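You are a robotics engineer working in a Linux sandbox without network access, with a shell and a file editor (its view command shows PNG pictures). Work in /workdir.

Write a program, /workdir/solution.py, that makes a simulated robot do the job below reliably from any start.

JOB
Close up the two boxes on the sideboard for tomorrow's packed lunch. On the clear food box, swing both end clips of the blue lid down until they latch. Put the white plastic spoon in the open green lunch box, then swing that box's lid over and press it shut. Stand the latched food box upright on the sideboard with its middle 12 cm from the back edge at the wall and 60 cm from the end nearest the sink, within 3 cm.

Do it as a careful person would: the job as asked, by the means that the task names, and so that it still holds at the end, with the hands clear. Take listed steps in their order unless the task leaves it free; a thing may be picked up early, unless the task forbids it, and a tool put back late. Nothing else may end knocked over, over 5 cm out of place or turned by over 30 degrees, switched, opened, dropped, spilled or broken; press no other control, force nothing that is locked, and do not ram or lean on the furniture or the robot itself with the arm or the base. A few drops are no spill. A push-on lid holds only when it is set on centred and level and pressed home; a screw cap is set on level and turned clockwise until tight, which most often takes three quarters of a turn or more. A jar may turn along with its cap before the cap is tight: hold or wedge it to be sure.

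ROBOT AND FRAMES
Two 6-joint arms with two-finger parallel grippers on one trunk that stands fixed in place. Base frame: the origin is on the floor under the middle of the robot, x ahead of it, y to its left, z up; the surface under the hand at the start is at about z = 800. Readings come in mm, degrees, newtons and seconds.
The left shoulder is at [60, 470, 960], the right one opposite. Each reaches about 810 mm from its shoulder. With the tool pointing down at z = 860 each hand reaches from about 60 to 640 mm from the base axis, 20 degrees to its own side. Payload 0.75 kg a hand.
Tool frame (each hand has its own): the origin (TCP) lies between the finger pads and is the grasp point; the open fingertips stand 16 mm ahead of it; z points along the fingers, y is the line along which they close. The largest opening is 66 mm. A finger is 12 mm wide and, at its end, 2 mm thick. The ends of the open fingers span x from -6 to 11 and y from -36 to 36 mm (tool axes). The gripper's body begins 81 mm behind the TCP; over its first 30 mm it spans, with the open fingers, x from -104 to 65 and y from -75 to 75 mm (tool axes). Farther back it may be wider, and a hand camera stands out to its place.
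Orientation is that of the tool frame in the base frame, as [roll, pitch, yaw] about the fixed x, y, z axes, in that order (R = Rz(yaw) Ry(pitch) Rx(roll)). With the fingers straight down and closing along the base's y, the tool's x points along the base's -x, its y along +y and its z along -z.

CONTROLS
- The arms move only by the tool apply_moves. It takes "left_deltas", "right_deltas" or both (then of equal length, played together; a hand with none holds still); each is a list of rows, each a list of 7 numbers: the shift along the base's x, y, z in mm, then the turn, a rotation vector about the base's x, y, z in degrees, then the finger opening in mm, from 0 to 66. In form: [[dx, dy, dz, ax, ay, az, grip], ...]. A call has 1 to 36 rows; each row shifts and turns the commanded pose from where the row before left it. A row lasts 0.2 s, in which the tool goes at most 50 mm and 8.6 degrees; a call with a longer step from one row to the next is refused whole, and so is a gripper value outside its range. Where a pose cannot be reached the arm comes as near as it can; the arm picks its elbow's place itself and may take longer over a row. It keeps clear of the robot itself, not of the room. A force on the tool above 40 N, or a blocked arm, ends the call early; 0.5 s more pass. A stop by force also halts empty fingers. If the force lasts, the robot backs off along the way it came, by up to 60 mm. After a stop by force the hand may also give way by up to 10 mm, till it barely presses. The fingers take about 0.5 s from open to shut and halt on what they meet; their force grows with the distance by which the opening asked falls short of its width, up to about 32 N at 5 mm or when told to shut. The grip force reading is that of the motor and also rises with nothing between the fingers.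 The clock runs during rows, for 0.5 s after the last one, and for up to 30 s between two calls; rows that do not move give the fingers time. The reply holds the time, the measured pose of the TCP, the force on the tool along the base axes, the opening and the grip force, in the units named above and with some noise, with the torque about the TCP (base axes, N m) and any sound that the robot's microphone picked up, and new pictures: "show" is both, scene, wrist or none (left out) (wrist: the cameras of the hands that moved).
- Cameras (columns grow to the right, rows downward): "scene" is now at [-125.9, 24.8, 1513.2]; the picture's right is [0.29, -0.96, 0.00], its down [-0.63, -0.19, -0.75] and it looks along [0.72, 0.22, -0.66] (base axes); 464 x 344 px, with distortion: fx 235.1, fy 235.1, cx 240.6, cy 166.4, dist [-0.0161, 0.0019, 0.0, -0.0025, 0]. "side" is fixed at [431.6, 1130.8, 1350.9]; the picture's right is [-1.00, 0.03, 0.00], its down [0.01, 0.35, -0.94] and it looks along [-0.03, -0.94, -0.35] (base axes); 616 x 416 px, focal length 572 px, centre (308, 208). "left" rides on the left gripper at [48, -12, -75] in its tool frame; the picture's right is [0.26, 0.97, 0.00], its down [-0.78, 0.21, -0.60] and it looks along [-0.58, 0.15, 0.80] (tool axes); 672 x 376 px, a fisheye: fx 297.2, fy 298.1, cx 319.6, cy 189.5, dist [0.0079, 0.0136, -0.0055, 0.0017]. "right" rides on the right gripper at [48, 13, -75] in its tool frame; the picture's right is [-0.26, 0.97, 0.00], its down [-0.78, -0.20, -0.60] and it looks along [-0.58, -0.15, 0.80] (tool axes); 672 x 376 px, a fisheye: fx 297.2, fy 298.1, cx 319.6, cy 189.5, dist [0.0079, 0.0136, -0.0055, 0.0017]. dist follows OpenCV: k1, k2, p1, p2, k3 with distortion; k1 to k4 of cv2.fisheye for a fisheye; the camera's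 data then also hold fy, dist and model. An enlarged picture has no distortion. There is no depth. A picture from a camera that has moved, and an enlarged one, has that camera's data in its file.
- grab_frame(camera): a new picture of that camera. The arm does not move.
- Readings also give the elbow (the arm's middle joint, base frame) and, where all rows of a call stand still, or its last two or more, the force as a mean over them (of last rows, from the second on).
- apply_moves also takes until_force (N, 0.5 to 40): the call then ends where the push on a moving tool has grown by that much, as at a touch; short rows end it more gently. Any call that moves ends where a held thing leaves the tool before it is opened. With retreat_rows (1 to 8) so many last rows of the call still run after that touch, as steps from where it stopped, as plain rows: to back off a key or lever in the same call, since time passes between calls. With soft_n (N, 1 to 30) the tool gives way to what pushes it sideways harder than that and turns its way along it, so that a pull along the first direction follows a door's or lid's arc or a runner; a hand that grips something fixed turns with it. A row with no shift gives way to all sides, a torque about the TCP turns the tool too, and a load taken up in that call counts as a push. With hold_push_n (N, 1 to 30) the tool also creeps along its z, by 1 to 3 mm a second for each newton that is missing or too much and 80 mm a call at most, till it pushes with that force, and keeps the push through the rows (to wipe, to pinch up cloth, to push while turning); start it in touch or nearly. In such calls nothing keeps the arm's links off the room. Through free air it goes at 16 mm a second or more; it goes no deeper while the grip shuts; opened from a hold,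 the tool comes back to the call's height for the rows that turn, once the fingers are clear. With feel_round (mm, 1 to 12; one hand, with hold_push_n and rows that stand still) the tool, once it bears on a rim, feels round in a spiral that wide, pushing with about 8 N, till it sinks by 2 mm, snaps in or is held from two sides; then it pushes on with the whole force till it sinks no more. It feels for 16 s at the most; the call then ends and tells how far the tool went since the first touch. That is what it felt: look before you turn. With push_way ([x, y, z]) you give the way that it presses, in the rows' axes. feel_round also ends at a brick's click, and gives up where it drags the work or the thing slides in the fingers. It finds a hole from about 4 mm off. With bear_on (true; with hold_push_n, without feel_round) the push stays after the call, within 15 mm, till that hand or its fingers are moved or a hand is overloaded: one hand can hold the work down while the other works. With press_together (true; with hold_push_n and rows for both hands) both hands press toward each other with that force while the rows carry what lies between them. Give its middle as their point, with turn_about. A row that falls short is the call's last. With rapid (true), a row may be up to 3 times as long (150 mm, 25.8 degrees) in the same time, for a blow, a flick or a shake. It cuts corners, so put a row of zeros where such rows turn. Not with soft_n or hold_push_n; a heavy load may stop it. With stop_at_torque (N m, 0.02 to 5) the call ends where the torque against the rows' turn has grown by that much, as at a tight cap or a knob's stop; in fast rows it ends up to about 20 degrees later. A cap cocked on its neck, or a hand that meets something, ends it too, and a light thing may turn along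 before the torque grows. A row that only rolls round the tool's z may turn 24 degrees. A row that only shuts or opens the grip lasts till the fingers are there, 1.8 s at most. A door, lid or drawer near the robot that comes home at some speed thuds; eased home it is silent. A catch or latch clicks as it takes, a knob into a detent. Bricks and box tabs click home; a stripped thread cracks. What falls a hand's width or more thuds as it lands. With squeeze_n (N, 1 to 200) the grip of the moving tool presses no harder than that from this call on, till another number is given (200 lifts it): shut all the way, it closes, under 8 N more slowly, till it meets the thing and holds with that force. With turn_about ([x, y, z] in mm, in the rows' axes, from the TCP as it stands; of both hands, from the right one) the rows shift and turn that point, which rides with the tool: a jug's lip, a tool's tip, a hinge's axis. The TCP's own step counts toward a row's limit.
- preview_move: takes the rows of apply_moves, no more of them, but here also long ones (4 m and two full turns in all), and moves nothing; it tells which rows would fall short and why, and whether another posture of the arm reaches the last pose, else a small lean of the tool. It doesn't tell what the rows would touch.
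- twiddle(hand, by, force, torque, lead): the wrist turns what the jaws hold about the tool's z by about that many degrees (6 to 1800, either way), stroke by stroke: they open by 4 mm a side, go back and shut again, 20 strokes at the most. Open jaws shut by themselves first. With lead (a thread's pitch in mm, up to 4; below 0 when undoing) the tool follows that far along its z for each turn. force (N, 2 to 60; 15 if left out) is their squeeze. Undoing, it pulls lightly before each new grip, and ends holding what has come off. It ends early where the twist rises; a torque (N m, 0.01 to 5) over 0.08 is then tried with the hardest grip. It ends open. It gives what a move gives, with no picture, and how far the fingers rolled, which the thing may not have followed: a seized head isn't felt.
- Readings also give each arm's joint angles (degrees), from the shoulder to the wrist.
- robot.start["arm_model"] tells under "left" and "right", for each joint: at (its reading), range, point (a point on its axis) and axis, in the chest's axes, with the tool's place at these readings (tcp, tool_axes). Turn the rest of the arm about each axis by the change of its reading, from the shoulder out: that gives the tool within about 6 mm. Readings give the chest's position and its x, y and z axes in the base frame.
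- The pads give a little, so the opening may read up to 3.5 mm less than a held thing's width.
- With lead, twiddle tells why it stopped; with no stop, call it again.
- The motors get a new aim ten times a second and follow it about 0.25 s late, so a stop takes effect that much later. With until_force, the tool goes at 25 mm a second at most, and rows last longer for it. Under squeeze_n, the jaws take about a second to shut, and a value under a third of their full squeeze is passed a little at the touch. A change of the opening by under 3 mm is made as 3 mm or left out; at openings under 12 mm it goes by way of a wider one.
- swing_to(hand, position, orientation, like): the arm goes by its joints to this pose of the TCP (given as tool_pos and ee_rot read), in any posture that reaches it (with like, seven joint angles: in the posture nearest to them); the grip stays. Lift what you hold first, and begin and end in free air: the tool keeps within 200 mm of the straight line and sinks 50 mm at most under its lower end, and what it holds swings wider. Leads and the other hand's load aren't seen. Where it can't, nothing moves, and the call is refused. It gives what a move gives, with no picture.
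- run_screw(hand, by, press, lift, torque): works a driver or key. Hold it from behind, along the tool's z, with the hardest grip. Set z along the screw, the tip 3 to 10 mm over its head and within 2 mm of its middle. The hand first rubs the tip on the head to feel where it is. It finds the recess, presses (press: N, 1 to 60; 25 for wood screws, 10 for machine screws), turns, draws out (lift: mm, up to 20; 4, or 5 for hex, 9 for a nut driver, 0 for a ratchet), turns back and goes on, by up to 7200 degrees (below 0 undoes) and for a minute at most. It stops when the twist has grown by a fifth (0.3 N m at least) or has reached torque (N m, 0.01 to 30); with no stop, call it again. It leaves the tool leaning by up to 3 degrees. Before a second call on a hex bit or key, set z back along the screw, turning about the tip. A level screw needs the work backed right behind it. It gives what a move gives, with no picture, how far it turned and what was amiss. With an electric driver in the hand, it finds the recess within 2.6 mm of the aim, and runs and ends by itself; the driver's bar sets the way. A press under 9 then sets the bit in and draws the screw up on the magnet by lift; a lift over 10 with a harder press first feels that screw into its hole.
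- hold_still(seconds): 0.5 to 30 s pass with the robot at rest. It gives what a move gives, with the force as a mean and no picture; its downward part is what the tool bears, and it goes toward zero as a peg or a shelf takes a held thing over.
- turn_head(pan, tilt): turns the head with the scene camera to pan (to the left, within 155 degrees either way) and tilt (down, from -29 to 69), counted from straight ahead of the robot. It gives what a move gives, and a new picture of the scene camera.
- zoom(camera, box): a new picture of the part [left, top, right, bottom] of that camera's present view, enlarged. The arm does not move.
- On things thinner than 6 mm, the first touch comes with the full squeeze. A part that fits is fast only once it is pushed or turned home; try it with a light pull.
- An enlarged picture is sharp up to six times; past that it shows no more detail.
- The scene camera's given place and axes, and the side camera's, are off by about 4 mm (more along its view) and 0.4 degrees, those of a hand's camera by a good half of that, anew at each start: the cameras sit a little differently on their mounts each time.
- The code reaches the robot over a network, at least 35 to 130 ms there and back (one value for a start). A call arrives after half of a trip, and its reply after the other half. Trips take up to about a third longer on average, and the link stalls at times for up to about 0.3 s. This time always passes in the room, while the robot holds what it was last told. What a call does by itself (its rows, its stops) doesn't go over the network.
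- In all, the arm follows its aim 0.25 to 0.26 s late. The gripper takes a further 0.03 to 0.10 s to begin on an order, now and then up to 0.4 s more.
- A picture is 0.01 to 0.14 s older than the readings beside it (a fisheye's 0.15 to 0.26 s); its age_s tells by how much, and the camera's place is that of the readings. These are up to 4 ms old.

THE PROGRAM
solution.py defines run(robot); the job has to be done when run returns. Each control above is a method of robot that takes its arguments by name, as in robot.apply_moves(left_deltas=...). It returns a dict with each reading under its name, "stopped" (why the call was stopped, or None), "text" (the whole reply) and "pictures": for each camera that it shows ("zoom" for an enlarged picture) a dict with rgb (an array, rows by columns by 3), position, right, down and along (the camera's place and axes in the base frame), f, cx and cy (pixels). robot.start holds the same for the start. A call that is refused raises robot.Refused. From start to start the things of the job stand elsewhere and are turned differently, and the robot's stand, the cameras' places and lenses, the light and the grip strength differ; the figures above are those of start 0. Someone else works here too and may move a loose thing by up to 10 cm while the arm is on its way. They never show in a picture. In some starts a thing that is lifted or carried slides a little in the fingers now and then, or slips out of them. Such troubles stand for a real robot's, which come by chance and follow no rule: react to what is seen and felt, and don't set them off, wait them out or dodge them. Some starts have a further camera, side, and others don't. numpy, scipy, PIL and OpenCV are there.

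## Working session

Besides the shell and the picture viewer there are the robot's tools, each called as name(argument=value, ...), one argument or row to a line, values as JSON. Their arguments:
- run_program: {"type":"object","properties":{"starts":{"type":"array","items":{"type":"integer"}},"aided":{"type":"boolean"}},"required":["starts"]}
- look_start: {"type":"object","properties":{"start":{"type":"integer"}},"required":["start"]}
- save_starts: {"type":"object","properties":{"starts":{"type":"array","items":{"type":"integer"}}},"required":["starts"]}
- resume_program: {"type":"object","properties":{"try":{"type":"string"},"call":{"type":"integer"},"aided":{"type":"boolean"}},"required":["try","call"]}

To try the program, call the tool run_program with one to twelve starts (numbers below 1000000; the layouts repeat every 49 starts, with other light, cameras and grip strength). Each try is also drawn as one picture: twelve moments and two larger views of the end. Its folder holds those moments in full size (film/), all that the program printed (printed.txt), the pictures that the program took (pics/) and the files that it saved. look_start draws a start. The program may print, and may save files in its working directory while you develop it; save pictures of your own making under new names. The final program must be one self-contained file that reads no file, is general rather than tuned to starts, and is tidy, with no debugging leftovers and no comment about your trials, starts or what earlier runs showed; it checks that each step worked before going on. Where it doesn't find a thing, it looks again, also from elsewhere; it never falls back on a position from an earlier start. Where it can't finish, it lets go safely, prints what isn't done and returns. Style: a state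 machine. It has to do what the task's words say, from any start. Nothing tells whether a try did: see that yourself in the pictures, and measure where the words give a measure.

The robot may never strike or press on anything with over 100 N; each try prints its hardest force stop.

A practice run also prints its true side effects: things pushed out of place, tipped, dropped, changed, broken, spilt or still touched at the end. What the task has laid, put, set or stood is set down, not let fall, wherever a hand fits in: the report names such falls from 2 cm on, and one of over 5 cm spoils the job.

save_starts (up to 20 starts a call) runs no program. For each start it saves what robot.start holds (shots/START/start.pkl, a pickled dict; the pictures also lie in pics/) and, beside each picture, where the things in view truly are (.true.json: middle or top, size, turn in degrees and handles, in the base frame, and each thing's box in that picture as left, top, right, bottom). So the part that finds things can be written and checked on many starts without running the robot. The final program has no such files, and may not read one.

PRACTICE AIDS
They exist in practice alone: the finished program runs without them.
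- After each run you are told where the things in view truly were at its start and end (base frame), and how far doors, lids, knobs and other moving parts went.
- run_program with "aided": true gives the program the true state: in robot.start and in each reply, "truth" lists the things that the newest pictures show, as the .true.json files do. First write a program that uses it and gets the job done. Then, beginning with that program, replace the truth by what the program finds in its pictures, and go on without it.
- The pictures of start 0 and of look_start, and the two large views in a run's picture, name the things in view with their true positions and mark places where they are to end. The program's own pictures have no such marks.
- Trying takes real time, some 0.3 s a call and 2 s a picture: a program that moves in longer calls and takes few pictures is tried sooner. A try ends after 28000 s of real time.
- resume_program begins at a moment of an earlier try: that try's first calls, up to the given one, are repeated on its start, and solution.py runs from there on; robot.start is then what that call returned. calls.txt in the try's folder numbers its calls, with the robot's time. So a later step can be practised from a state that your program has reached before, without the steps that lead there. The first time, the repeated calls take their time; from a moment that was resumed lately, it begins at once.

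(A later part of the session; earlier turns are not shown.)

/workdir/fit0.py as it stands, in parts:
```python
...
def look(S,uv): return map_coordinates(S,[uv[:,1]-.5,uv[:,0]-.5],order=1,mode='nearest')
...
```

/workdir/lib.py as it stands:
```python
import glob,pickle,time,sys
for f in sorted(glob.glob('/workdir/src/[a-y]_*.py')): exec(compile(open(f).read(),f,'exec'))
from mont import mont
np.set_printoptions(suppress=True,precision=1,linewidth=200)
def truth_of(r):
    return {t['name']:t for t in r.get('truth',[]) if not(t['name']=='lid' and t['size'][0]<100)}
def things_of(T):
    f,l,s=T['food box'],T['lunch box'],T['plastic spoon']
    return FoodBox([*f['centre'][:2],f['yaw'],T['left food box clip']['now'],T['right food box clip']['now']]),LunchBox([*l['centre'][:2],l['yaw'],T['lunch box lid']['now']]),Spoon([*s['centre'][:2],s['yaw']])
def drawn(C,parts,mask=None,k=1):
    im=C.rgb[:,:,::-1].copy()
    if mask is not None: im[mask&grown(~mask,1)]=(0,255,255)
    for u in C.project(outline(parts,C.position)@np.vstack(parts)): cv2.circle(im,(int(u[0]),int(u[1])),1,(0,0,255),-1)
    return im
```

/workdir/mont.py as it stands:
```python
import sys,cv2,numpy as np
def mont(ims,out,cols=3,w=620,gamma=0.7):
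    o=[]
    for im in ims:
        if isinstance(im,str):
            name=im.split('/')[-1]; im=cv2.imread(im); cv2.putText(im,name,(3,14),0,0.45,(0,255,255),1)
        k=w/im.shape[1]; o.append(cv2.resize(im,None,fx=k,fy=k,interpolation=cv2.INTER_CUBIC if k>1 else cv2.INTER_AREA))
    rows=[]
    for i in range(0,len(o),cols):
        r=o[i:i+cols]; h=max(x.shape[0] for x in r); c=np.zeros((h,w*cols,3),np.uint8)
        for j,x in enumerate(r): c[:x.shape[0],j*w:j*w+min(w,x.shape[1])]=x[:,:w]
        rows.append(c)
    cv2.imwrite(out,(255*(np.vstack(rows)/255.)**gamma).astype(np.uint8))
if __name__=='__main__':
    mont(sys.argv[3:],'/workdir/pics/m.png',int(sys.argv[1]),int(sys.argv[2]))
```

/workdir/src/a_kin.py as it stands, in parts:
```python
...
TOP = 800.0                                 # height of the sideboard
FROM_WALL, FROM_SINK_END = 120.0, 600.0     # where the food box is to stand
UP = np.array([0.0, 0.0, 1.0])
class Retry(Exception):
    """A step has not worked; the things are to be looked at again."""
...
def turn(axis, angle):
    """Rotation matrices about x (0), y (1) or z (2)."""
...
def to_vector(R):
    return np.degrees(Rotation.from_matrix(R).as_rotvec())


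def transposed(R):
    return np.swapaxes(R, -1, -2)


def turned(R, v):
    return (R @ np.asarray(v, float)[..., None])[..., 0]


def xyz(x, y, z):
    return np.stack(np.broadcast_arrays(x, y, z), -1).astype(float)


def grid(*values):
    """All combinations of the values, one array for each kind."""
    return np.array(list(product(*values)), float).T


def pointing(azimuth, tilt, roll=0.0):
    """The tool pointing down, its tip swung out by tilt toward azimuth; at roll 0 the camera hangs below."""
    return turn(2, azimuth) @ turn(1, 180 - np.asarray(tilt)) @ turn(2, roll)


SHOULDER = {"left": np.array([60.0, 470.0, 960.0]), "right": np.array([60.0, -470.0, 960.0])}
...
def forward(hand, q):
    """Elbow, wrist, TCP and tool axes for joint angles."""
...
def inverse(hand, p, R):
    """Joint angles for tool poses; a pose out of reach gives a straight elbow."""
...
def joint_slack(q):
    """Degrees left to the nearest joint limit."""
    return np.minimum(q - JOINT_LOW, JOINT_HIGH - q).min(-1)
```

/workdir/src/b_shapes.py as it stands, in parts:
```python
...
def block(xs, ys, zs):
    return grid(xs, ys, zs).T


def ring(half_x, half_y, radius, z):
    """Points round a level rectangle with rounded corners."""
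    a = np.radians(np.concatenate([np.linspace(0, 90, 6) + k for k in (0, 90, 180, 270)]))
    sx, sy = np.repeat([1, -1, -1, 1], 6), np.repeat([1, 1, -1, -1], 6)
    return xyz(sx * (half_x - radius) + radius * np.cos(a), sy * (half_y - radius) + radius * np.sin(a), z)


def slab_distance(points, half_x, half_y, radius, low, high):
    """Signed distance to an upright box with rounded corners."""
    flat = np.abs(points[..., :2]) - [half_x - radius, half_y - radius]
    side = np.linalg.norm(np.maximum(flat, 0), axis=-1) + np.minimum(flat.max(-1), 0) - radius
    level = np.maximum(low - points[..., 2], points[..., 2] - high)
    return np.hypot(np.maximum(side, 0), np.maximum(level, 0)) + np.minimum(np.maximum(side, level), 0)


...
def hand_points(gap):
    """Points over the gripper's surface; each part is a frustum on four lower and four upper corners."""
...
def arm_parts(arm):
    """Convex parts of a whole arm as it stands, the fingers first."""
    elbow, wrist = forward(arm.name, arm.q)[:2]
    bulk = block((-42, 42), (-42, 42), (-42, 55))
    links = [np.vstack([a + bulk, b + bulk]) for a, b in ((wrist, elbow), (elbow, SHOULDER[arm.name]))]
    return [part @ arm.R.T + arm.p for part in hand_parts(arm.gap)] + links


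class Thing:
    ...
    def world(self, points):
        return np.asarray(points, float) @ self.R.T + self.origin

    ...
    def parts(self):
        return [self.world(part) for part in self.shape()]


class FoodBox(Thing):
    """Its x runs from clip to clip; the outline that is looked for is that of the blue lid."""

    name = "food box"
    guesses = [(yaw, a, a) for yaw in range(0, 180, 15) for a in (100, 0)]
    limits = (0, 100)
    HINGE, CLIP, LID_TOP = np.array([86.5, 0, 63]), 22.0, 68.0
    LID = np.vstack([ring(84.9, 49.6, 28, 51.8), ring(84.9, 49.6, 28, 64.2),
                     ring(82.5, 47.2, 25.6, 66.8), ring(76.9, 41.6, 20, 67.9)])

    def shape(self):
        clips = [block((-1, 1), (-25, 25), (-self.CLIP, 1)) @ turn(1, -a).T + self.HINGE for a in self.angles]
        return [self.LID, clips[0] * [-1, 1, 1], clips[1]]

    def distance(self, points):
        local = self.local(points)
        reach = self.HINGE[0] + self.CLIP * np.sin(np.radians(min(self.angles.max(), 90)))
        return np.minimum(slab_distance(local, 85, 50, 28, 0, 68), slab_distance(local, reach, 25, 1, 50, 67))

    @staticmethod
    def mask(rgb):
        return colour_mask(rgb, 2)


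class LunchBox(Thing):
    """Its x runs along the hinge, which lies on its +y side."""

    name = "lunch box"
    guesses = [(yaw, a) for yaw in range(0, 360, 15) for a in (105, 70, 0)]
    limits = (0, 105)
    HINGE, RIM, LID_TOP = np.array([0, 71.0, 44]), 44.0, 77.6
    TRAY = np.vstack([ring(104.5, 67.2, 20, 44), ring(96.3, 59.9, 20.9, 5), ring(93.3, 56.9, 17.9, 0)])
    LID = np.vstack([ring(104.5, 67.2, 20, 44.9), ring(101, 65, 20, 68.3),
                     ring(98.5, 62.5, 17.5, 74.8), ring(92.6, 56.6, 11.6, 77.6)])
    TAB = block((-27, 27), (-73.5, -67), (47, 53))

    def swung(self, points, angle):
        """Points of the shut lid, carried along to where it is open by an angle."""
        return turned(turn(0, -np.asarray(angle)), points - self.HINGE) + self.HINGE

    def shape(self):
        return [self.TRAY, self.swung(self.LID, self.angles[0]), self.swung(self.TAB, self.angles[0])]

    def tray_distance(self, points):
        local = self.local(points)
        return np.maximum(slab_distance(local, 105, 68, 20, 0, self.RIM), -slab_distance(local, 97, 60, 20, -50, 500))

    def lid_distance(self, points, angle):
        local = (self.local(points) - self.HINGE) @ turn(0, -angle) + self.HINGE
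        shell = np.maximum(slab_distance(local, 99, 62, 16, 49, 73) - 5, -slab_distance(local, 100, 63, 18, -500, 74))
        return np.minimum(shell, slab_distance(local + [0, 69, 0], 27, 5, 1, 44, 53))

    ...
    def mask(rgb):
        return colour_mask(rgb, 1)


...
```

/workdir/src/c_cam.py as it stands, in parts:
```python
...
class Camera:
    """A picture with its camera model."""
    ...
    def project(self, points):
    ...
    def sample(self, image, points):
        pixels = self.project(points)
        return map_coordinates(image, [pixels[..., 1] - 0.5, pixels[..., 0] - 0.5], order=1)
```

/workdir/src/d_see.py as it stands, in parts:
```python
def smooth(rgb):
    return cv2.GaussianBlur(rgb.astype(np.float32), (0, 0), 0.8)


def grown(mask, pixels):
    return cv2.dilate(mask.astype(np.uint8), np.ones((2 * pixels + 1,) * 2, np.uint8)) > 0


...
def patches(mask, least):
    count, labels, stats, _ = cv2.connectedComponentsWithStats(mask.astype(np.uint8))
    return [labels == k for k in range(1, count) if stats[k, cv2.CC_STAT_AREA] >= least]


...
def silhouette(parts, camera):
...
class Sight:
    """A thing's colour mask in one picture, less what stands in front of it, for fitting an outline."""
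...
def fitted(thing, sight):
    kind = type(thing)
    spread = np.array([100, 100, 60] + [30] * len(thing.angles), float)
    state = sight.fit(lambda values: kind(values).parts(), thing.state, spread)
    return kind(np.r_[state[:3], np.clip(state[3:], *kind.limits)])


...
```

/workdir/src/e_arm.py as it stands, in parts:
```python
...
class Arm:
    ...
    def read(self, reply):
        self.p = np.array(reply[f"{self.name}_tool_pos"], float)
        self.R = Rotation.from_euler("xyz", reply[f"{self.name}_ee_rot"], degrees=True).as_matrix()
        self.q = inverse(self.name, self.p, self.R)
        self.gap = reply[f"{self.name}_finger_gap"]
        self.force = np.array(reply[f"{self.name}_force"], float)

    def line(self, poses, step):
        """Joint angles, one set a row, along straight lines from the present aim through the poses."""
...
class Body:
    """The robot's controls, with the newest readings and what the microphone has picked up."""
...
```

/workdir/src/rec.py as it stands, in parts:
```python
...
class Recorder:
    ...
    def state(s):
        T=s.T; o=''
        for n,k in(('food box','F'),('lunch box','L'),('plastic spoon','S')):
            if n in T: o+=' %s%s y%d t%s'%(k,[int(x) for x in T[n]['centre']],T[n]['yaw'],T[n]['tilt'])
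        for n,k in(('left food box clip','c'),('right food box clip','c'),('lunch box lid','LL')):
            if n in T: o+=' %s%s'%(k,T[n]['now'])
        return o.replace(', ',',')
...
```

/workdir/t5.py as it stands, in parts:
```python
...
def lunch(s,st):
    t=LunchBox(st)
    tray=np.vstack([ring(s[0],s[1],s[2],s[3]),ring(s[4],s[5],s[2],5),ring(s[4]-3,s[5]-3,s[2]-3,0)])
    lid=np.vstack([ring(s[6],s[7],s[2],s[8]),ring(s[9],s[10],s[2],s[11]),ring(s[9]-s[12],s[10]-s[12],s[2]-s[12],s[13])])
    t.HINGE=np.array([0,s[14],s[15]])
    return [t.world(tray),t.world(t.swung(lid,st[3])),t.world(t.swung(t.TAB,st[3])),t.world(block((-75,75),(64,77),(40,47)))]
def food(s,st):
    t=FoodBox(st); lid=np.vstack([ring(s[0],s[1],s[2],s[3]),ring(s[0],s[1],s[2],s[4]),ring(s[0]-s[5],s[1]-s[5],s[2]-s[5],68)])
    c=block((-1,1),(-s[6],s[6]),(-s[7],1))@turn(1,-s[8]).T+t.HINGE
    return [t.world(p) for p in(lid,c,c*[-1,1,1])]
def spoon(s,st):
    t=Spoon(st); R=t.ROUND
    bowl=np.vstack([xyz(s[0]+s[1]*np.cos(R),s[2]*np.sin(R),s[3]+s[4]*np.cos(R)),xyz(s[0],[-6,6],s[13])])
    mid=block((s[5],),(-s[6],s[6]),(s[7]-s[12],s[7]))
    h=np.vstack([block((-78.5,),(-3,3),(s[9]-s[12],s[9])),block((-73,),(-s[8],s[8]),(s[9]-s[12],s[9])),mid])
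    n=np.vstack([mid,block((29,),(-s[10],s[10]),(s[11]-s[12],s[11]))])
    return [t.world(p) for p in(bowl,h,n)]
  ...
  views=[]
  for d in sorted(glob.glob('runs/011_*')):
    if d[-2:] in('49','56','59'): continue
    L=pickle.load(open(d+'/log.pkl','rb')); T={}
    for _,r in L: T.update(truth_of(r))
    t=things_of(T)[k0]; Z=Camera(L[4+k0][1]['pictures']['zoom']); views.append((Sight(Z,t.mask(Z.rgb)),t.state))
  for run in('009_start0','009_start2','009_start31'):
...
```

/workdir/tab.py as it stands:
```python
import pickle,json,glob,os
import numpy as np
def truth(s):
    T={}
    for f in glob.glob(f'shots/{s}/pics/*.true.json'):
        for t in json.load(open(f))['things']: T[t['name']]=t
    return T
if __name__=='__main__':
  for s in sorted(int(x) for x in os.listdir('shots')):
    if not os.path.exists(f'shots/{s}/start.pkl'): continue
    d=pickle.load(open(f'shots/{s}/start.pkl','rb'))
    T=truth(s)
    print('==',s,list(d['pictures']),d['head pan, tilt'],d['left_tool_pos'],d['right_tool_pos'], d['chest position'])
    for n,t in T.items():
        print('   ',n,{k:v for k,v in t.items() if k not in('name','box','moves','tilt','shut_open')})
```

View /workdir/pics/m.png

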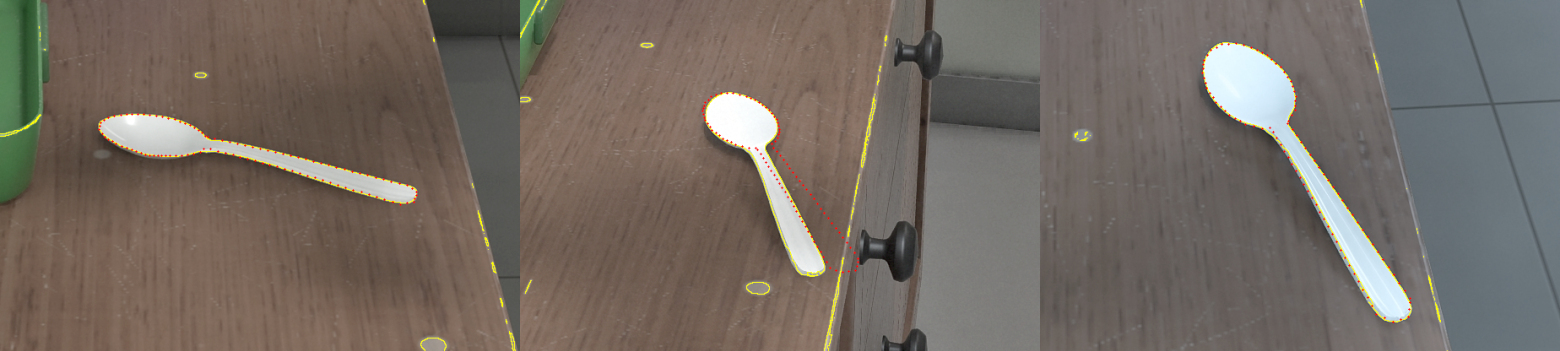

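```bash
cd /workdir; python3 - <<'EOF'
s=open('src/b_shapes.py').read()
s=s.replace('''    LID = np.vstack([ring(84.9, 49.6, 28, 51.8), ring(84.9, 49.6, 28, 64.2),
                     ring(82.5, 47.2, 25.6, 66.8), ring(76.9, 41.6, 20, 67.9)])
''','''    LID = np.vstack([ring(84.5, 49, 27.5, 50.8), ring(84.5, 49, 27.5, 65.5), ring(81.5, 46, 24.5, LID_TOP)])
''')
s=s.replace("np.array([86.5, 0, 63]), 22.0, 68.0","np.array([86.5, 0, 63]), 22.5, 68.0").replace("(-25, 25), (-self.CLIP","(-25.5, 25.5), (-self.CLIP")
a=s.index("    HINGE, RIM, LID_TOP = "); b=s.index("    def swung")
s=s[:a]+'''    HINGE, RIM, LID_TOP = np.array([0, 72.0, 43]), 43.0, 71.5
    TRAY = np.vstack([ring(105, 69, 24, RIM), ring(98.7, 62.9, 24, 5), ring(95.7, 59.9, 21, 0)])
    LID = np.vstack([ring(105, 69, 24, RIM), ring(101.9, 65.8, 24, 66.2), ring(92, 56, 14, LID_TOP)])
    TAB = block((-27, 27), (-74, -67), (46, 52))
    KNUCKLE = block((-75, 75), (64, 77), (40, 47))

'''+s[b:]
s=s.replace("return [self.TRAY, self.swung","return [self.TRAY, self.KNUCKLE, self.swung")
s=s.replace("slab_distance(local, 105, 68, 20, 0, self.RIM), -slab_distance(local, 97, 60, 20, -50, 500)","slab_distance(local, 105, 69, 24, 0, self.RIM), -slab_distance(local, 98, 62, 22, -50, 500)")
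s=s.replace("slab_distance(local, 99, 62, 16, 49, 73) - 5, -slab_distance(local, 100, 63, 18, -500, 74)","slab_distance(local, 101, 65, 20, 46, 68) - 3, -slab_distance(local, 101, 65, 22, -500, 68)")
s=s.replace("slab_distance(local + [0, 69, 0], 27, 5, 1, 44, 53)","slab_distance(local + [0, 70, 0], 27, 4, 1, 43, 52)")
a=s.index("    BOWL = "); b=s.index("    def shape(self):\n        return [self.BOWL")
s=s[:a]+'''    BOWL = np.vstack([xyz(52 + 27.5 * np.cos(ROUND), 17.2 * np.sin(ROUND), 9.5 + np.cos(ROUND)), xyz(52, [-6, 6], 1)])
    WAIST = block((-20,), (-4.7, 4.7), (6, 8))
    HANDLE = np.vstack([block((-78.5,), (-3, 3), (0, 2)), block((-73,), (-6.8, 6.8), (0, 2)), WAIST])
    NECK = np.vstack([WAIST, block((29,), (-3, 3), (9.5, 11.5))])

'''+s[b:]
open('src/b_shapes.py','w').write(s)
EOF
cat > src/d_zroom.py <<'EOF'

def wood_mask(camera, things):
    """Where a picture has the sideboard's reddish colour, which is sampled round the things on it."""
    image = smooth(camera.rgb)
    redness = (image[..., 0] - image[..., 1]) / (image[..., 0] + image[..., 1] + 8)
    around = xyz(*grid(range(-150, 151, 15), range(-150, 151, 15)), 0)
    wood = np.median([camera.sample(redness, thing.origin + around) for thing in things])
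    return redness > (wood + np.median(redness[redness < wood - 0.04])) / 2


def commonest(values):
    """The middle of the densest 10 mm of some values, and how many lie there."""
    near = np.abs(values[:, None] - values) < 5
    best = near[near.sum(1).argmax()]
    return values[best].mean(), best.sum()


class Room(Thing):
    """The sideboard, framed at the corner of its back edge (x = 0) and its sink end (y = 0)."""

    DEPTH, CELL = 420, 10.0
    MAP_CORNER = np.array([-DEPTH, -1100.0, 0])
    clutter = None

    @classmethod
    def find(cls, camera, things, blockers):
        xs, ys = np.arange(150, 1100, 2.0), np.arange(-500, 900, 2.0)
        plane = xyz(xs[:, None], ys, TOP)
        wood = (camera.sample(wood_mask(camera, things).astype(float), plane) > 0.5).astype(np.uint8)
        wood = max(patches(cv2.morphologyEx(wood, cv2.MORPH_OPEN, np.ones((7, 7), np.uint8)), 1), key=np.sum, default=None)
        if wood is None:
            return None
        covered = grown(silhouette([*blockers, *(part for thing in things for part in thing.parts())], camera), 3)
        free = camera.sample((~covered).astype(float), plane) > 0.5
        back = np.array([plane[np.flatnonzero(line)[-1], j] for j, line in enumerate(wood.T)
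                         if line.any() and free[np.flatnonzero(line)[-1], j]])[::3]
        end = np.array([plane[i, np.flatnonzero(line)[-1]] for i, line in enumerate(wood)
                        if line.any() and free[i, np.flatnonzero(line)[-1]]])
        if min(len(back), len(end)) < 40:
            return None
        yaw = max(np.arange(-20, 20.1, 0.5), key=lambda a: commonest(back @ turn(2, a)[:, 0])[1])
        depth = back @ turn(2, yaw)[:, 0]
        back = back[np.abs(depth - commonest(depth)[0]) < 7]
        R = turn(2, -np.degrees(np.arctan(np.polyfit(back[:, 1], back[:, 0], 1)[0])))
        x = (back @ R[:, 0]).mean()
        end = end[np.abs(end @ R[:, 0] - x + 200) < 180]
        if len(back) < 30 or len(end) < 30:
            return None
        y, count = commonest(end @ R[:, 1])
        return cls([*(R @ [x, y, 0])[:2], to_vector(R)[2]]) if count >= 25 else None

    def map_clutter(self, camera, things):
        """Whatever is bright or colourful, and no thing of the job, is taken to stand on the top."""
        image = smooth(camera.rgb)
        light = image.mean(2)
        wall = np.median(camera.sample(light, self.world(xyz(0, *grid(range(-900, 0, 30), (40, 80, 120))))))
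        colour = np.ptp(image, axis=2) / (image.max(2) + 8)
        wood = wood_mask(camera, things)
        solid = (light > 1.25 * wall) | (colour > 0.3) & (~wood | (image[..., 2] > image[..., 1] + 4))
        solid = cv2.morphologyEx(solid.astype(np.uint8), cv2.MORPH_CLOSE, np.ones((5, 5), np.uint8)) > 0
        known = [part for thing in things for part in thing.parts()]
        solid &= ~grown(silhouette([np.vstack([part, part * [1, 1, 0] + TOP * UP]) for part in known], camera), 4)
        solid = cv2.morphologyEx(solid.astype(np.uint8), cv2.MORPH_OPEN, np.ones((4, 4), np.uint8))
        cells = self.MAP_CORNER + self.CELL * np.moveaxis(np.indices((43, 116, 32)), 0, -1)
        filled = np.cumprod(camera.sample(solid.astype(float), self.world(cells + 15 * UP)) > 0.5, axis=2) > 0
        filled &= (cells[..., 2] <= 180) & (cells[..., 1] <= 0)
        filled[0, 0, 0] = True
        self.clutter = self.CELL * distance_transform_edt(~filled) - 20

    def goal(self):
        return self.world([-FROM_WALL, -FROM_SINK_END, 0])

    def distance(self, points):
        """To the wall, the cupboard over the sideboard, its handles and the other things on the top."""
        local = self.local(points)
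        fixed = np.minimum.reduce([-local[..., 0], slab_distance(local + [0, 700, 0], 340, 405, 1, 452, 2000),
                                   slab_distance(local + [0, 700, 0], 385, 60, 1, 480, 2000)])
        cells = (local - self.MAP_CORNER) / self.CELL
        inside = np.clip(cells, 0, np.array(self.clutter.shape) - 1)
        other = map_coordinates(self.clutter, np.moveaxis(inside, -1, 0), order=1)
        return np.minimum(fixed, other + self.CELL * np.linalg.norm(cells - inside, axis=-1))

EOF
cat > t6.py <<'EOF'
from lib import *
ims=[]
for d in sorted(glob.glob('runs/011_*')):
    L=pickle.load(open(d+'/log.pkl','rb')); T={}
    for _,r in L: T.update(truth_of(r))
    V=Camera(L[2][1]['pictures']['scene']); B=Body(type('R',(),{'start':L[2][1]})); bl=[p for a in B.arms.values() for p in arm_parts(a)]
    tr=things_of(T); th=[]
    for k,t in enumerate(tr):
        Z=Camera(L[4+k][1]['pictures']['zoom']); S=Sight(Z,t.mask(Z.rgb),bl); th.append(fitted(t,S))
    R=Room.find(V,th,bl); R.map_clutter(V,th)
    print(d[-2:],R.state-[*(tr[0].origin[:2]+[250,620]),0],(R.goal()-th[0].origin)[:2],th[1].state-tr[1].state)
    h=(R.clutter<=-19).sum(2)[::-1,::-1]; im=cv2.applyColorMap((h*13).astype(np.uint8),cv2.COLORMAP_JET)
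    ims.append(np.vstack([V.rgb[110:250,:,::-1],cv2.resize(im,None,fx=4,fy=4,interpolation=0)]))
mont(ims,'pics/m.png',4,400,0.8)
EOF
python3 t6.py
```

```text
49 [-32.9  -1.1   0.5] [116.2  13.2] [-16.2   1.8   0.7  -4.9]
50 [-26.7   2.1   1.1] [116.7  21.9] [-3.7 -2.6  0.3 -0.3]
53 [-7.8  4.7  0.5] [124.9  22.7] [ 4.   4.7 -0.1  0. ]
56 [-14.2   0.8   0.2] [122.6  20.2] [-5.   0.6  0.7 -0.2]
57 [-6.8  0.3  0.1] [122.9  20.5] [ 2.9 -0.5 -0.4  0. ]
59 [-12.2   6.1   0.5] [120.2  18.1] [ 1.9  6.2  0.2 -0.6]
62 [-14.    4.9   0.8] [120.5  22. ] [ 0.8  4.1  0.4 -0.2]
74 [-18.2 -14.6   0.6] [121.9  12.7] [-2.  -9.6  0.4 -0.1]
75 [-25.5   3.1   1.3] [120.8  22.2] [-3.1 -0.  -0.1  0. ]
78 [-2.1  4.6 -0.2] [121.1  21.1] [ 7.3  3.6 -0.8 -0.1]
85 [-28.7  -2.7   0.8] [116.5  14.4] [-11.3  -0.3   1.   -1. ]
88 [-8.6 -2.  -0.6] [117.   16.1] [-1.3  2.2  0.5  0. ]
```

View /workdir/pics/m.png

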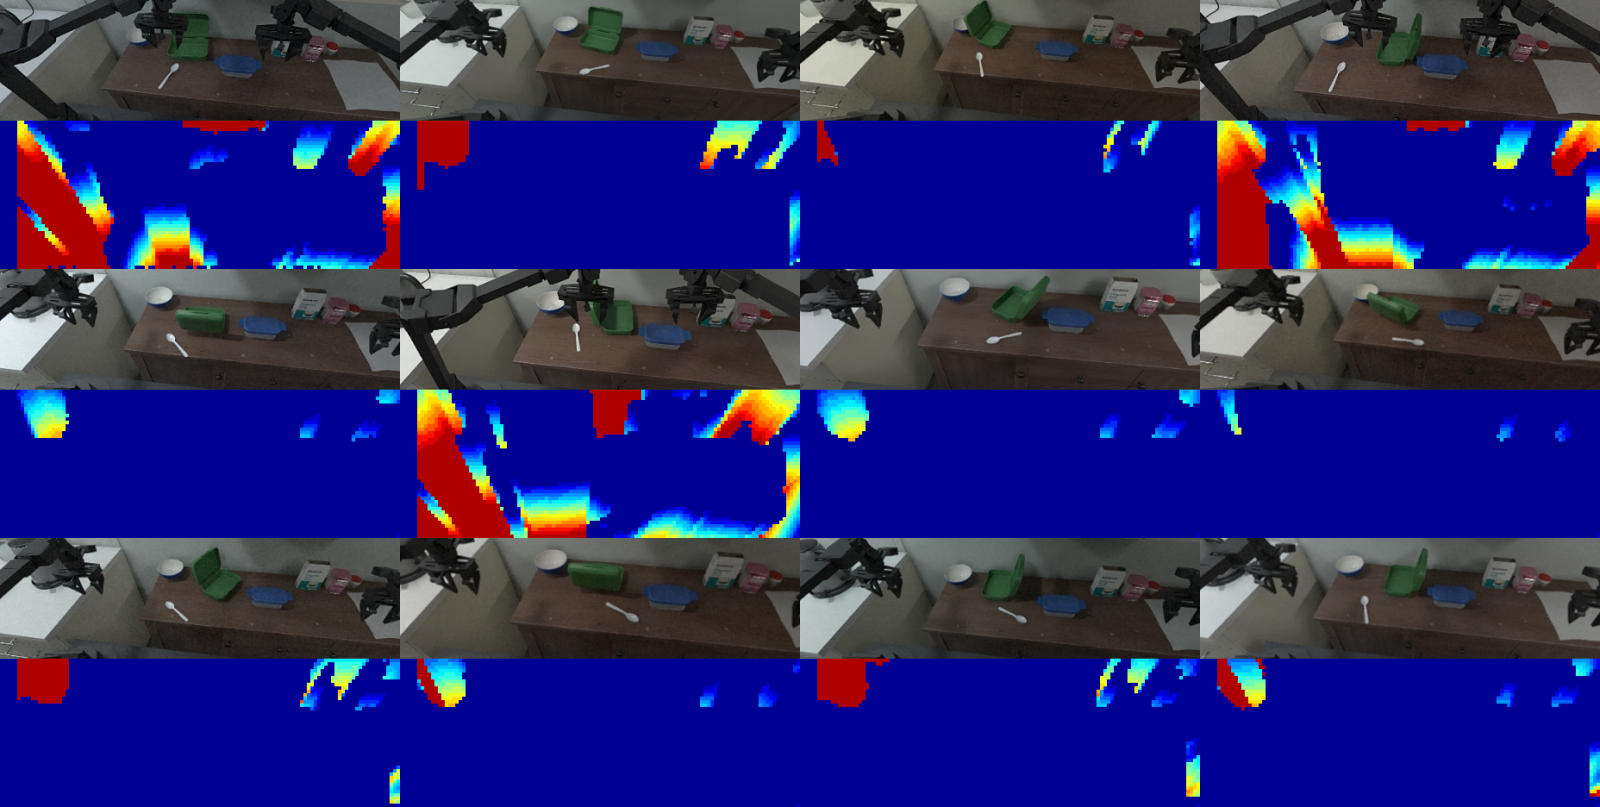

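```bash
cd /workdir; python3 - <<'EOF'
s=open('src/d_zroom.py').read()
a=s.index("    def map_clutter"); b=s.index("    def goal")
s=s[:a]+'''    def map_clutter(self, camera, things, blockers):
        """What is neither wood, nor smooth wall, nor a thing of the job is taken to stand on the top."""
        light = np.log(cv2.GaussianBlur(camera.rgb.astype(np.float32), (0, 0), 1.2).mean(2) + 15)
        even = np.hypot(*np.gradient(light)) < 0.016
        labels = cv2.connectedComponents(even.astype(np.uint8), connectivity=4)[1]
        pixels = camera.project(self.world(xyz(0, *grid(range(-1000, 0, 40), (260, 300))))).astype(int)
        pixels = np.clip(pixels, 0, np.array(labels.shape[::-1]) - 1)
        wall = even & np.isin(labels, labels[pixels[:, 1], pixels[:, 0]])
        known = [np.vstack([part, part * [1, 1, 0] + TOP * UP]) for thing in things for part in thing.parts()]
        solid = ~(wood_mask(camera, things) | grown(wall, 2) | grown(silhouette([*known, *blockers], camera), 3))
        solid = cv2.morphologyEx(solid.astype(np.uint8), cv2.MORPH_OPEN, np.ones((5, 5), np.uint8)).astype(float)
        cells = self.MAP_CORNER + self.CELL * np.moveaxis(np.indices((43, 116, 32)), 0, -1)
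        column = np.cumprod(camera.sample(solid, self.world(cells)) > 0.5, axis=2) > 0
        on_top = (cells[..., 0] > 20 - self.DEPTH) & (cells[..., 0] < -20) & (cells[..., 1] < -20)
        filled = on_top & (column | column[..., 2:3] & (cells[..., 2] <= 50)) & (cells[..., 2] <= 180)
        filled[0, 0, 0] = True
        self.clutter = self.CELL * distance_transform_edt(~filled) - 20

'''+s[b:]
open('src/d_zroom.py','w').write(s)
s=open('t6.py').read()
s=s.replace("map_clutter(V,th)","map_clutter(V,th,bl); Z=Camera(L[3][1]['pictures']['zoom']); R2=Room.find(Z,th[1:],bl+th[0].parts())").replace("th[1].state-tr[1].state","R2 and (R2.state-R.state,(R2.goal()-th[0].origin)[:2])")
open('t6.py','w').write(s)
s=open('src/d_zroom.py').read()
s=s.replace('''    wood = np.median([camera.sample(redness, thing.origin + around) for thing in things])
''','''    samples = np.array([camera.sample(redness, thing.origin + around) for thing in things])
    wood = np.median(samples[samples != 0])
''')
open('src/d_zroom.py','w').write(s)
EOF
python3 t6.py
```

```text
49 [-32.9  -1.1   0.5] [116.2  13.2] None
50 [-26.7   2.1   1.1] [116.7  21.9] None
53 [-7.8  4.7  0.5] [124.9  22.7] None
56 [-14.2   0.8   0.2] [122.6  20.2] None
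57 [-6.8  0.3  0.1] [122.9  20.5] (array([ 4.6, -0.7, -0.1]), array([126.2,  20.1]))
59 [-12.2   6.1   0.5] [120.2  18.1] None
62 [-14.    4.9   0.8] [120.5  22. ] (array([ 5.4, -0.6, -0.2]), array([123.4,  21.9]))
74 [-18.2 -14.6   0.6] [121.9  12.7] None
75 [-25.5   3.1   1.3] [120.8  22.2] None
78 [-2.1  4.6 -0.2] [121.1  21.1] None
85 [-28.7  -2.7   0.8] [116.5  14.4] None
88 [-8.6 -2.  -0.6] [117.   16.1] None
```

View /workdir/pics/m.png

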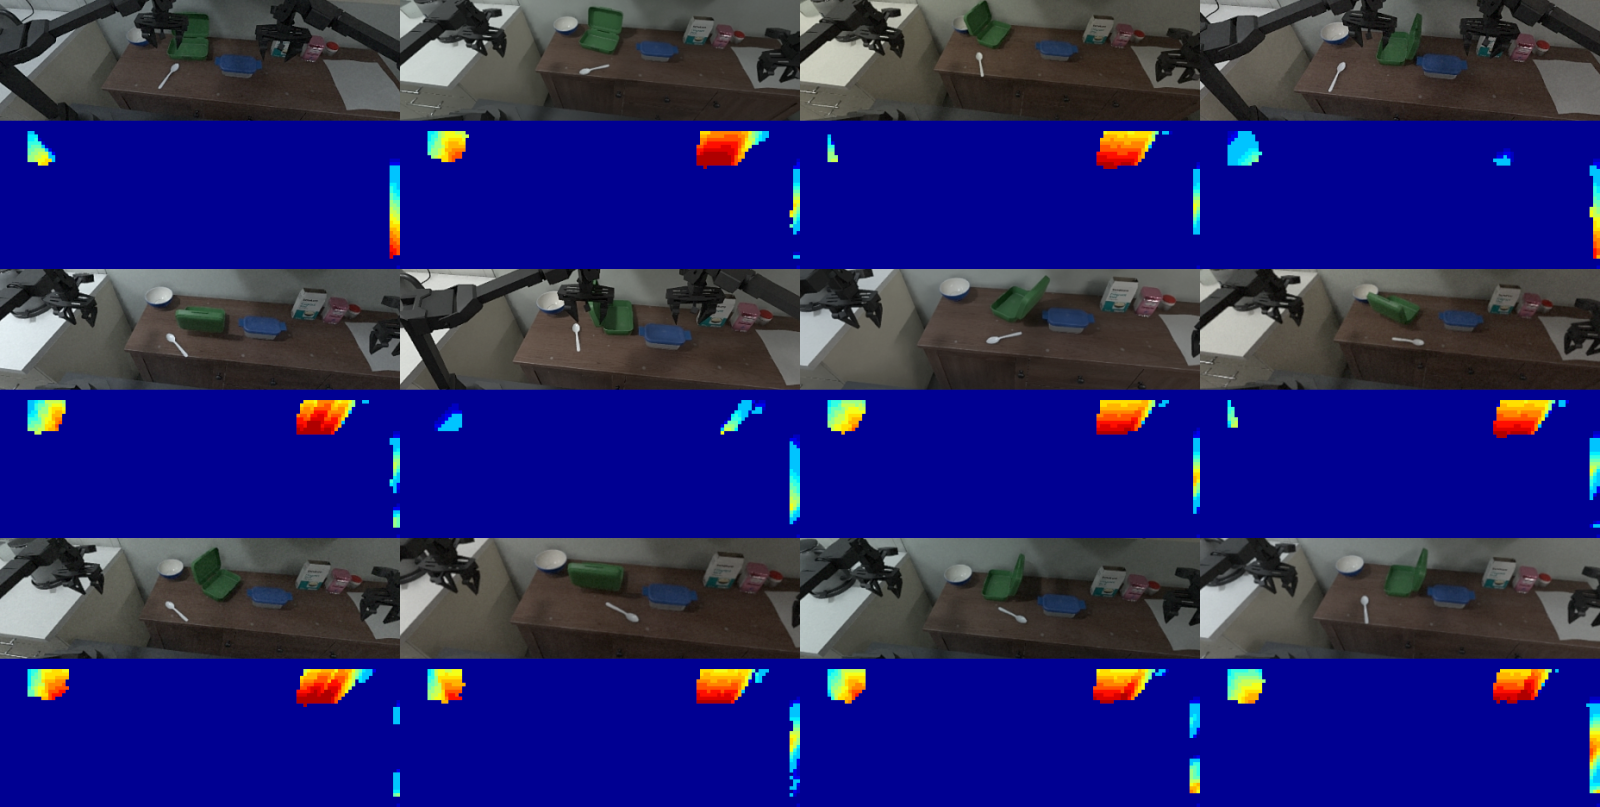

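```bash
cd /workdir; sed -i 's|    return redness > (wood + np.median(redness\[redness < wood - 0.04\])) / 2|    return redness > 0.4 * wood + 0.6 * np.median(redness[redness < wood - 0.04])|' src/d_zroom.py
cat > src/f_plan.py <<'EOF'

# ---------------------------------------------------------------- planning

TIP = np.array([3.0, 0, 16])                # middle of the fingers' ends, in the tool frame
WHOLE_HAND, BEHIND_TIPS, BEHIND_FINGERS = 100, -25, -63     # what must keep clear: all short of this tool z
LINK_RADIUS = 55


@dataclass
class Plan:
    """Tool poses for one hand; it first stops at the first of them to look."""
    hand: str
    poses: list
    score: float
    clearance: float


def over_top(points):
    return points[..., 2] - TOP


def clearance(hand, q, points, obstacles):
    """Least distance of an arm from obstacles, each a distance function and how much of the hand it counts for."""
    elbow, wrist, p, R = forward(hand, q)
    links = np.moveaxis(np.linspace(wrist, elbow, 6), 0, -2)
    cloud = points @ transposed(R) + p[..., None, :]
    return np.minimum.reduce([np.minimum(distance(cloud[..., points[:, 2] < reach, :]).min(-1),
                                         distance(links).min(-1) - LINK_RADIUS) for distance, reach in obstacles])


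def choose(hand, p, R, cost, gap, obstacles, least=6.0, ample=22.0):
    """The best of many candidates, each a row of poses; obstacles has a list for each pose, or None."""
    R = np.broadcast_to(R if R.ndim == 4 else R[:, None], p.shape + (3,))
    q = inverse(hand, p, R)
    slack = joint_slack(q).min(1)
    merit = np.minimum(slack, 16) - cost
    order = np.array([k for k in np.argsort(-merit) if slack[k] > 2], int)[:4000]
    points, best = hand_points(gap), None
    for first in range(0, len(order), 100):
        batch = order[first:first + 100]
        free = np.full(len(batch), ample)
        for stage in reversed([k for k, some in enumerate(obstacles) if some]):
            keep = (free >= least) & (merit[batch] + free > (best.score if best else -np.inf))
            batch, free = batch[keep], free[keep]
            if len(batch):
                free = np.minimum(free, clearance(hand, q[batch, stage], points, obstacles[stage]))
        for k, room in zip(batch, free):
            if room >= least and (best is None or merit[k] + room > best.score):
                best = Plan(hand, list(zip(p[k], R[k])), merit[k] + room, room)
    return best


def best_of(plans):
    return max((plan for plan in plans if plan), key=lambda plan: plan.score, default=None)


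def azimuth(v):
    return np.degrees(np.arctan2(v[..., 1], v[..., 0]))


def tool_at(R, tool_point, *places):
    """TCP positions that bring a point of the tool to each of the places in turn."""
    return np.stack([place - turned(R, tool_point) for place in places], 1)


def lowest_tip(R):
    """The lower edge of the fingers' ends, in the tool frame."""
    return TIP - 6 * xyz(np.clip(4 * R[..., 2, 0], -1, 1), 0, 0)


class Planner:
    """Finds hand poses and ways among the things as they were last seen."""

    def __init__(self, room, food, lunch):
        self.room, self.food, self.lunch = room, food, lunch
        self.random = np.random.default_rng(0)

    def obstacles(self, food=WHOLE_HAND, lunch=WHOLE_HAND, top=WHOLE_HAND):
        every = [(self.room.distance, WHOLE_HAND), (over_top, top), (self.food.distance, food), (self.lunch.distance, lunch)]
        return [(distance, reach) for distance, reach in every if reach is not None]

    def route(self, hand, start, goal, points, extra=()):
        """Postures that lead from start to goal with as much room as can be had."""
        obstacles = self.obstacles() + [(thing.distance, WHOLE_HAND) for thing in extra]
        ends = clearance(hand, np.array([start, goal]), points, obstacles)

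        def shortfall(postures):
            q = np.vstack([np.linspace(a, b, int(np.abs(b - a)[:3].max() / 2 + np.abs(b - a)[3:].max() / 8) + 2)
                           for a, b in zip([start, *postures], postures)])
            gone = np.r_[0, np.cumsum(np.linalg.norm(np.diff(forward(hand, q)[2], axis=0), axis=1))]
            wanted = np.minimum(30, np.minimum(ends[0] + gone / 5, ends[1] + (gone[-1] - gone) / 5) - 3)
            return max((wanted - clearance(hand, q, points, obstacles)).max(), 0), gone[-1]

        ways = [(*shortfall([goal]), [goal])]
        for attempt in range(300):
            if min(way[0] for way in ways) == 0 and (attempt == 0 or attempt > 30):
                break
            vias = []
            for share in ([self.random.uniform(0.2, 0.8)], [0.9], [0.1], [0.1, 0.9])[attempt % 4]:
                p, R = forward(hand, start + share * (goal - start))[2:]
                back = self.random.uniform(0, 90) * R[:, 2] * self.random.integers(2)
                vias.append(inverse(hand, p - back + self.random.normal([-30, 0, 45], [50, 50, 40]), R))
            if joint_slack(np.array(vias)).min() > 0:
                ways.append((*shortfall([*vias, goal]), [*vias, goal]))
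        missing, _, postures = min(ways, key=lambda way: 100 * way[0] + way[1])
        if missing > 15:
            raise Retry(f"the {hand} arm has no free way")
        return postures

    def clip(self, hand, end):
        """Shut fingers come down on the clip at one end (+1 or -1) and then push it toward the box."""
        swing, tilt = grid(range(-70, 71, 5), range(30, 66, 5))
        R = pointing(self.food.yaw + 90 + 90 * end + swing, tilt)
        places = [self.food.world([end * out, 0, z]) for out, z in ((104, 105), (100, 72), (100, 44), (88, 44))]
        cost = (swing / 16) ** 2 + np.abs(tilt - 45) / 3
        near = self.obstacles(food=BEHIND_TIPS, top=BEHIND_TIPS)
        return choose(hand, tool_at(R, TIP - [6, 0, 0], *places), R, cost, 0, [self.obstacles(), near, near, near])

    def clips(self):
        left_end = 1 if self.food.R[1, 0] > 0 else -1
        plans = [self.clip("left", left_end), self.clip("right", -left_end)]
        return plans if all(plans) else None

    def spoon_move(self, hand, spoon):
        """Poses over the spoon, at it, over the lunch box and in it."""
        along, end, tilt, roll = grid((-20, -5, 10), (0, 180), range(0, 51, 10), (0, 180))
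        R = pointing(end, tilt, roll)
        pad = TIP - xyz(0, 0, (9 + (turned(R, lowest_tip(R) - TIP))[:, 2]) / -R[:, 2, 2])
        p = xyz(along, 0, 9) - turned(R, pad)
        x, y, skew, way, lean = grid((-8, 0, 8), (-24, -12, 0), range(-30, 31, 10), (0, 180), range(-24, 25, 12))
        lay = turn(2, skew + way) @ turn(0, lean)
        rim = turned(lay[:, None], np.vstack(spoon.shape())) + xyz(x, y, 0)[:, None]
        margin = -slab_distance(rim, 98, 62, 22, -99, 99).max(1)
        i, j = grid(range(len(p)), np.flatnonzero(margin > 10)).astype(int)
        pick, put = spoon.world(p[i]), self.lunch.world(turned(lay[j], p[i]) + xyz(x, y, 2)[j])
        pick_R, put_R = spoon.R @ R[i], self.lunch.R @ lay[j] @ R[i]
        cost = np.abs(along[i] - 10) / 6 + np.abs(tilt[i] - 10) / 8 + np.abs(lean[j]) / 4 - np.minimum(margin[j], 20) / 2
        near = self.obstacles(top=BEHIND_TIPS)
        return choose(hand, np.stack([pick + 55 * UP, pick, put + 75 * UP, put + 35 * UP, put], 1),
                      np.stack([pick_R, pick_R, put_R, put_R, put_R], 1), cost, 26, [near] * 5)

    def lid_obstacles(self, angles, reach):
        lids = [(lambda points, a=a: self.lunch.lid_distance(points, a), reach) for a in angles]
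        return self.obstacles(lunch=None) + [(self.lunch.tray_distance, WHOLE_HAND)] + lids

    def lid_push(self, hand):
        """Shut fingers get behind the open lid and follow its arc till it falls."""
        box, angle = self.lunch, self.lunch.angles[0]
        x, y, off, swing, tilt, roll = grid((-70, -35, 0, 35, 70), (-35, -10), (20, 35, 50), range(-75, 76, 15),
                                            range(15, 76, 10), (0, 90, -90, 180))
        R = pointing(azimuth(box.origin - SHOULDER[hand]) + swing, tilt, roll)
        facing = R[..., 2] @ box.R @ turn(0, -angle) @ -UP
        angles = np.linspace(angle, max(min(angle - 35, 52), 8), 5)
        start = box.world(box.swung(xyz(x, y, box.LID_TOP + off), angle))
        arc = [box.world(box.swung(xyz(x, y, box.LID_TOP), a)) for a in angles]
        cost = 14 * np.maximum(0.4 - facing, 0) + off / 15 + np.abs(x) / 35 + (y + 35) / 12 + np.abs(roll) / 60
        cost[facing < -0.45] = 1000
        obstacles = [self.obstacles()] * 2 + [self.lid_obstacles(np.linspace(a, a / 3, 4), BEHIND_FINGERS) for a in angles]
        p = tool_at(R, TIP, start - 40 * R[..., 2] + 15 * UP, start, *arc)
        return choose(hand, p[cost < 99], R[cost < 99], cost[cost < 99], 0, obstacles, least=10)

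    def lid_pinch(self, hand):
        """The fingers take the open lid by a side wall and bring it forward, for a lid with no room behind it."""
        box, angle = self.lunch, self.lunch.angles[0]
        x, y, tilt, rise, roll = grid((-103, 103), (-25, -10, 5), range(25, 81, 5), (0, 9, 18, 27), (0, 180))
        angles = np.linspace(angle, angle - 27, 4)
        R = np.stack([pointing(box.yaw + 90, tilt + rise * t, roll) for t in (0, 0, 1 / 3, 2 / 3, 1, 1)], 1)
        arc = np.stack([box.world(box.swung(xyz(x, y, box.RIM + 13), a)) for a in angles[[0, 0, 1, 2, 3, 3]]], 1)
        p = arc - turned(R, TIP) - R[..., 2] * np.array([55, 0, 0, 0, 0, 55])[:, None]
        obstacles = [self.lid_obstacles([a], WHOLE_HAND) for a in angles[[0, 0, 1, 2, 3, 3]]]
        return choose(hand, p, R, (27 - rise) / 5 + (y + 25) / 15, 36, obstacles, least=4, ample=12)

    def lid_press(self, hand):
        """Shut fingers come down on the lowered lid, near its catch but over the box's foot."""
        x, swing, tilt = grid((-25, 0, 25), range(-45, 46, 15), range(0, 61, 5))
        R = pointing(azimuth(self.lunch.origin - SHOULDER[hand]) + swing, tilt)
        place = self.lunch.world(xyz(x, -44, self.lunch.LID_TOP))
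        cost = np.abs(x) / 12 + np.abs(swing) / 10 + np.abs(tilt - 15) / 6
        return choose(hand, tool_at(R, lowest_tip(R), place + 70 * UP, place + 10 * UP, place - 10 * UP), R, cost, 0,
                      [self.obstacles(), self.obstacles(lunch=BEHIND_TIPS), None])

    def food_way(self, goal):
        """Places through which the food box can slide to a goal."""
        start, others = self.food.origin, [self.lunch.distance, self.room.distance]
        rim = self.food.world(ring(90, 50, 28, 40)) - start
        ways = [[start, goal]] + [[start, start + (goal - start) * share, goal] for share in ([1, 0, 0], [0, 1, 0])]

        def room(way):
            places = np.vstack([np.linspace(a, b, 12)[2:] for a, b in zip(way, way[1:])])
            return min(20, *(distance(places[:, None] + rim).min() for distance in others))
        way = max(ways, key=room)
        return way if room(way) > 0 else None

    def food_drag(self, hand, way):
        """The open fingertips bear on the food box's lid and slide it along a way."""
        swing, tilt = grid(range(-60, 61, 10), range(0, 61, 5))
        R = pointing(azimuth(way[-1] - SHOULDER[hand]) + swing, tilt)
        tops = [place + self.food.LID_TOP * UP for place in way]
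        cost = np.abs(R[:, :, 1] @ self.food.R[:, 1]) * 6 + np.abs(swing) / 20 + np.abs(tilt - 20) / 6
        return choose(hand, tool_at(R, lowest_tip(R), tops[0] + 60 * UP, *tops, tops[-1] + 45 * UP), R, cost, 50,
                      [self.obstacles(food=None)] * (len(way) + 2))

EOF
cat > t7.py <<'EOF'
from lib import *
from tab import truth
import os
def world(s):
    T=truth(s); T.setdefault('left food box clip',{'now':100}); T.setdefault('right food box clip',{'now':100})
    F,L,S=things_of(T); R=Room([*(F.origin[:2]+[247,620]),0])
    cells=R.MAP_CORNER+R.CELL*np.moveaxis(np.indices((43,116,32)),0,-1)
    f=((abs(cells[...,0]+75)<60)&(abs(cells[...,1]+80)<60)&(cells[...,2]<=130))|((abs(cells[...,0]+75)<60)&(abs(cells[...,1]+860)<70)&(cells[...,2]<=180))
    R.clutter=10*distance_transform_edt(~f)-20
    return R,F,L,S
def d(P,k=0):
    if not P: return '   --------      '
    R=P.poses[k][1]; return '%s%3.0f c%2.0f(%4.0f,%2.0f)'%(P.hand[0],P.score,P.clearance,azimuth(R[:,2]),np.degrees(np.arccos(-R[2,2])))
if __name__=='__main__':
  for s in (list(map(int,sys.argv[1:])) or sorted(int(x) for x in os.listdir('shots') if os.path.exists(f'shots/{x}/start.pkl'))):
    R,F,L,S=world(s); P=Planner(R,F,L); t0=time.time()
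    o='%2d y%4d clip %s %s'%(s,L.yaw,d(P.clip('left',1)),d(P.clip('right',-1)))
    o+=' spoon '+d(best_of(P.spoon_move(h,S) for h in SHOULDER),4)
    push=best_of(P.lid_push(h) for h in SHOULDER); o+=' push '+d(push)
    if not push or push.score<20:
        o+=' pinch '+d(best_of(P.lid_pinch(h) for h in SHOULDER)); P.lunch=LunchBox([*L.state[:3],78]); o+=' then '+d(best_of(P.lid_push(h) for h in SHOULDER))
    P.lunch=LunchBox([*L.state[:3],2]); o+=' press '+d(best_of(P.lid_press(h) for h in SHOULDER))
    w=P.food_way(R.goal()); o+=' drag '+d(best_of(P.food_drag(h,w) for h in SHOULDER))
    print(o,'%.0fs'%(time.time()-t0),flush=True)
EOF
python3 t7.py
```

```text
Traceback (most recent call last):
  File "/workdir/t7.py", line 17, in <module>
    o='%2d y%4d clip %s %s'%(s,L.yaw,d(P.clip('left',1)),d(P.clip('right',-1)))
                                       ~~~~~~^^^^^^^^^^
  File "/workdir/src/f_plan.py", line 117, in clip
    return choose(hand, tool_at(R, TIP - [6, 0, 0], *places), R, cost, 0, [self.obstacles(), near, near, near])
  File "/workdir/src/f_plan.py", line 38, in choose
    points, best = hand_points(gap), None
                   ~~~~~~~~~~~^^^^^
  File "/workdir/src/b_shapes.py", line 36, in hand_points
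    corners = part[np.lexsort((part[:, 1], part[:, 0], part[:, 2]))].reshape(2, 2, 2, 3)
ValueError: cannot reshape array of size 36 into shape (2,2,2,3)
```

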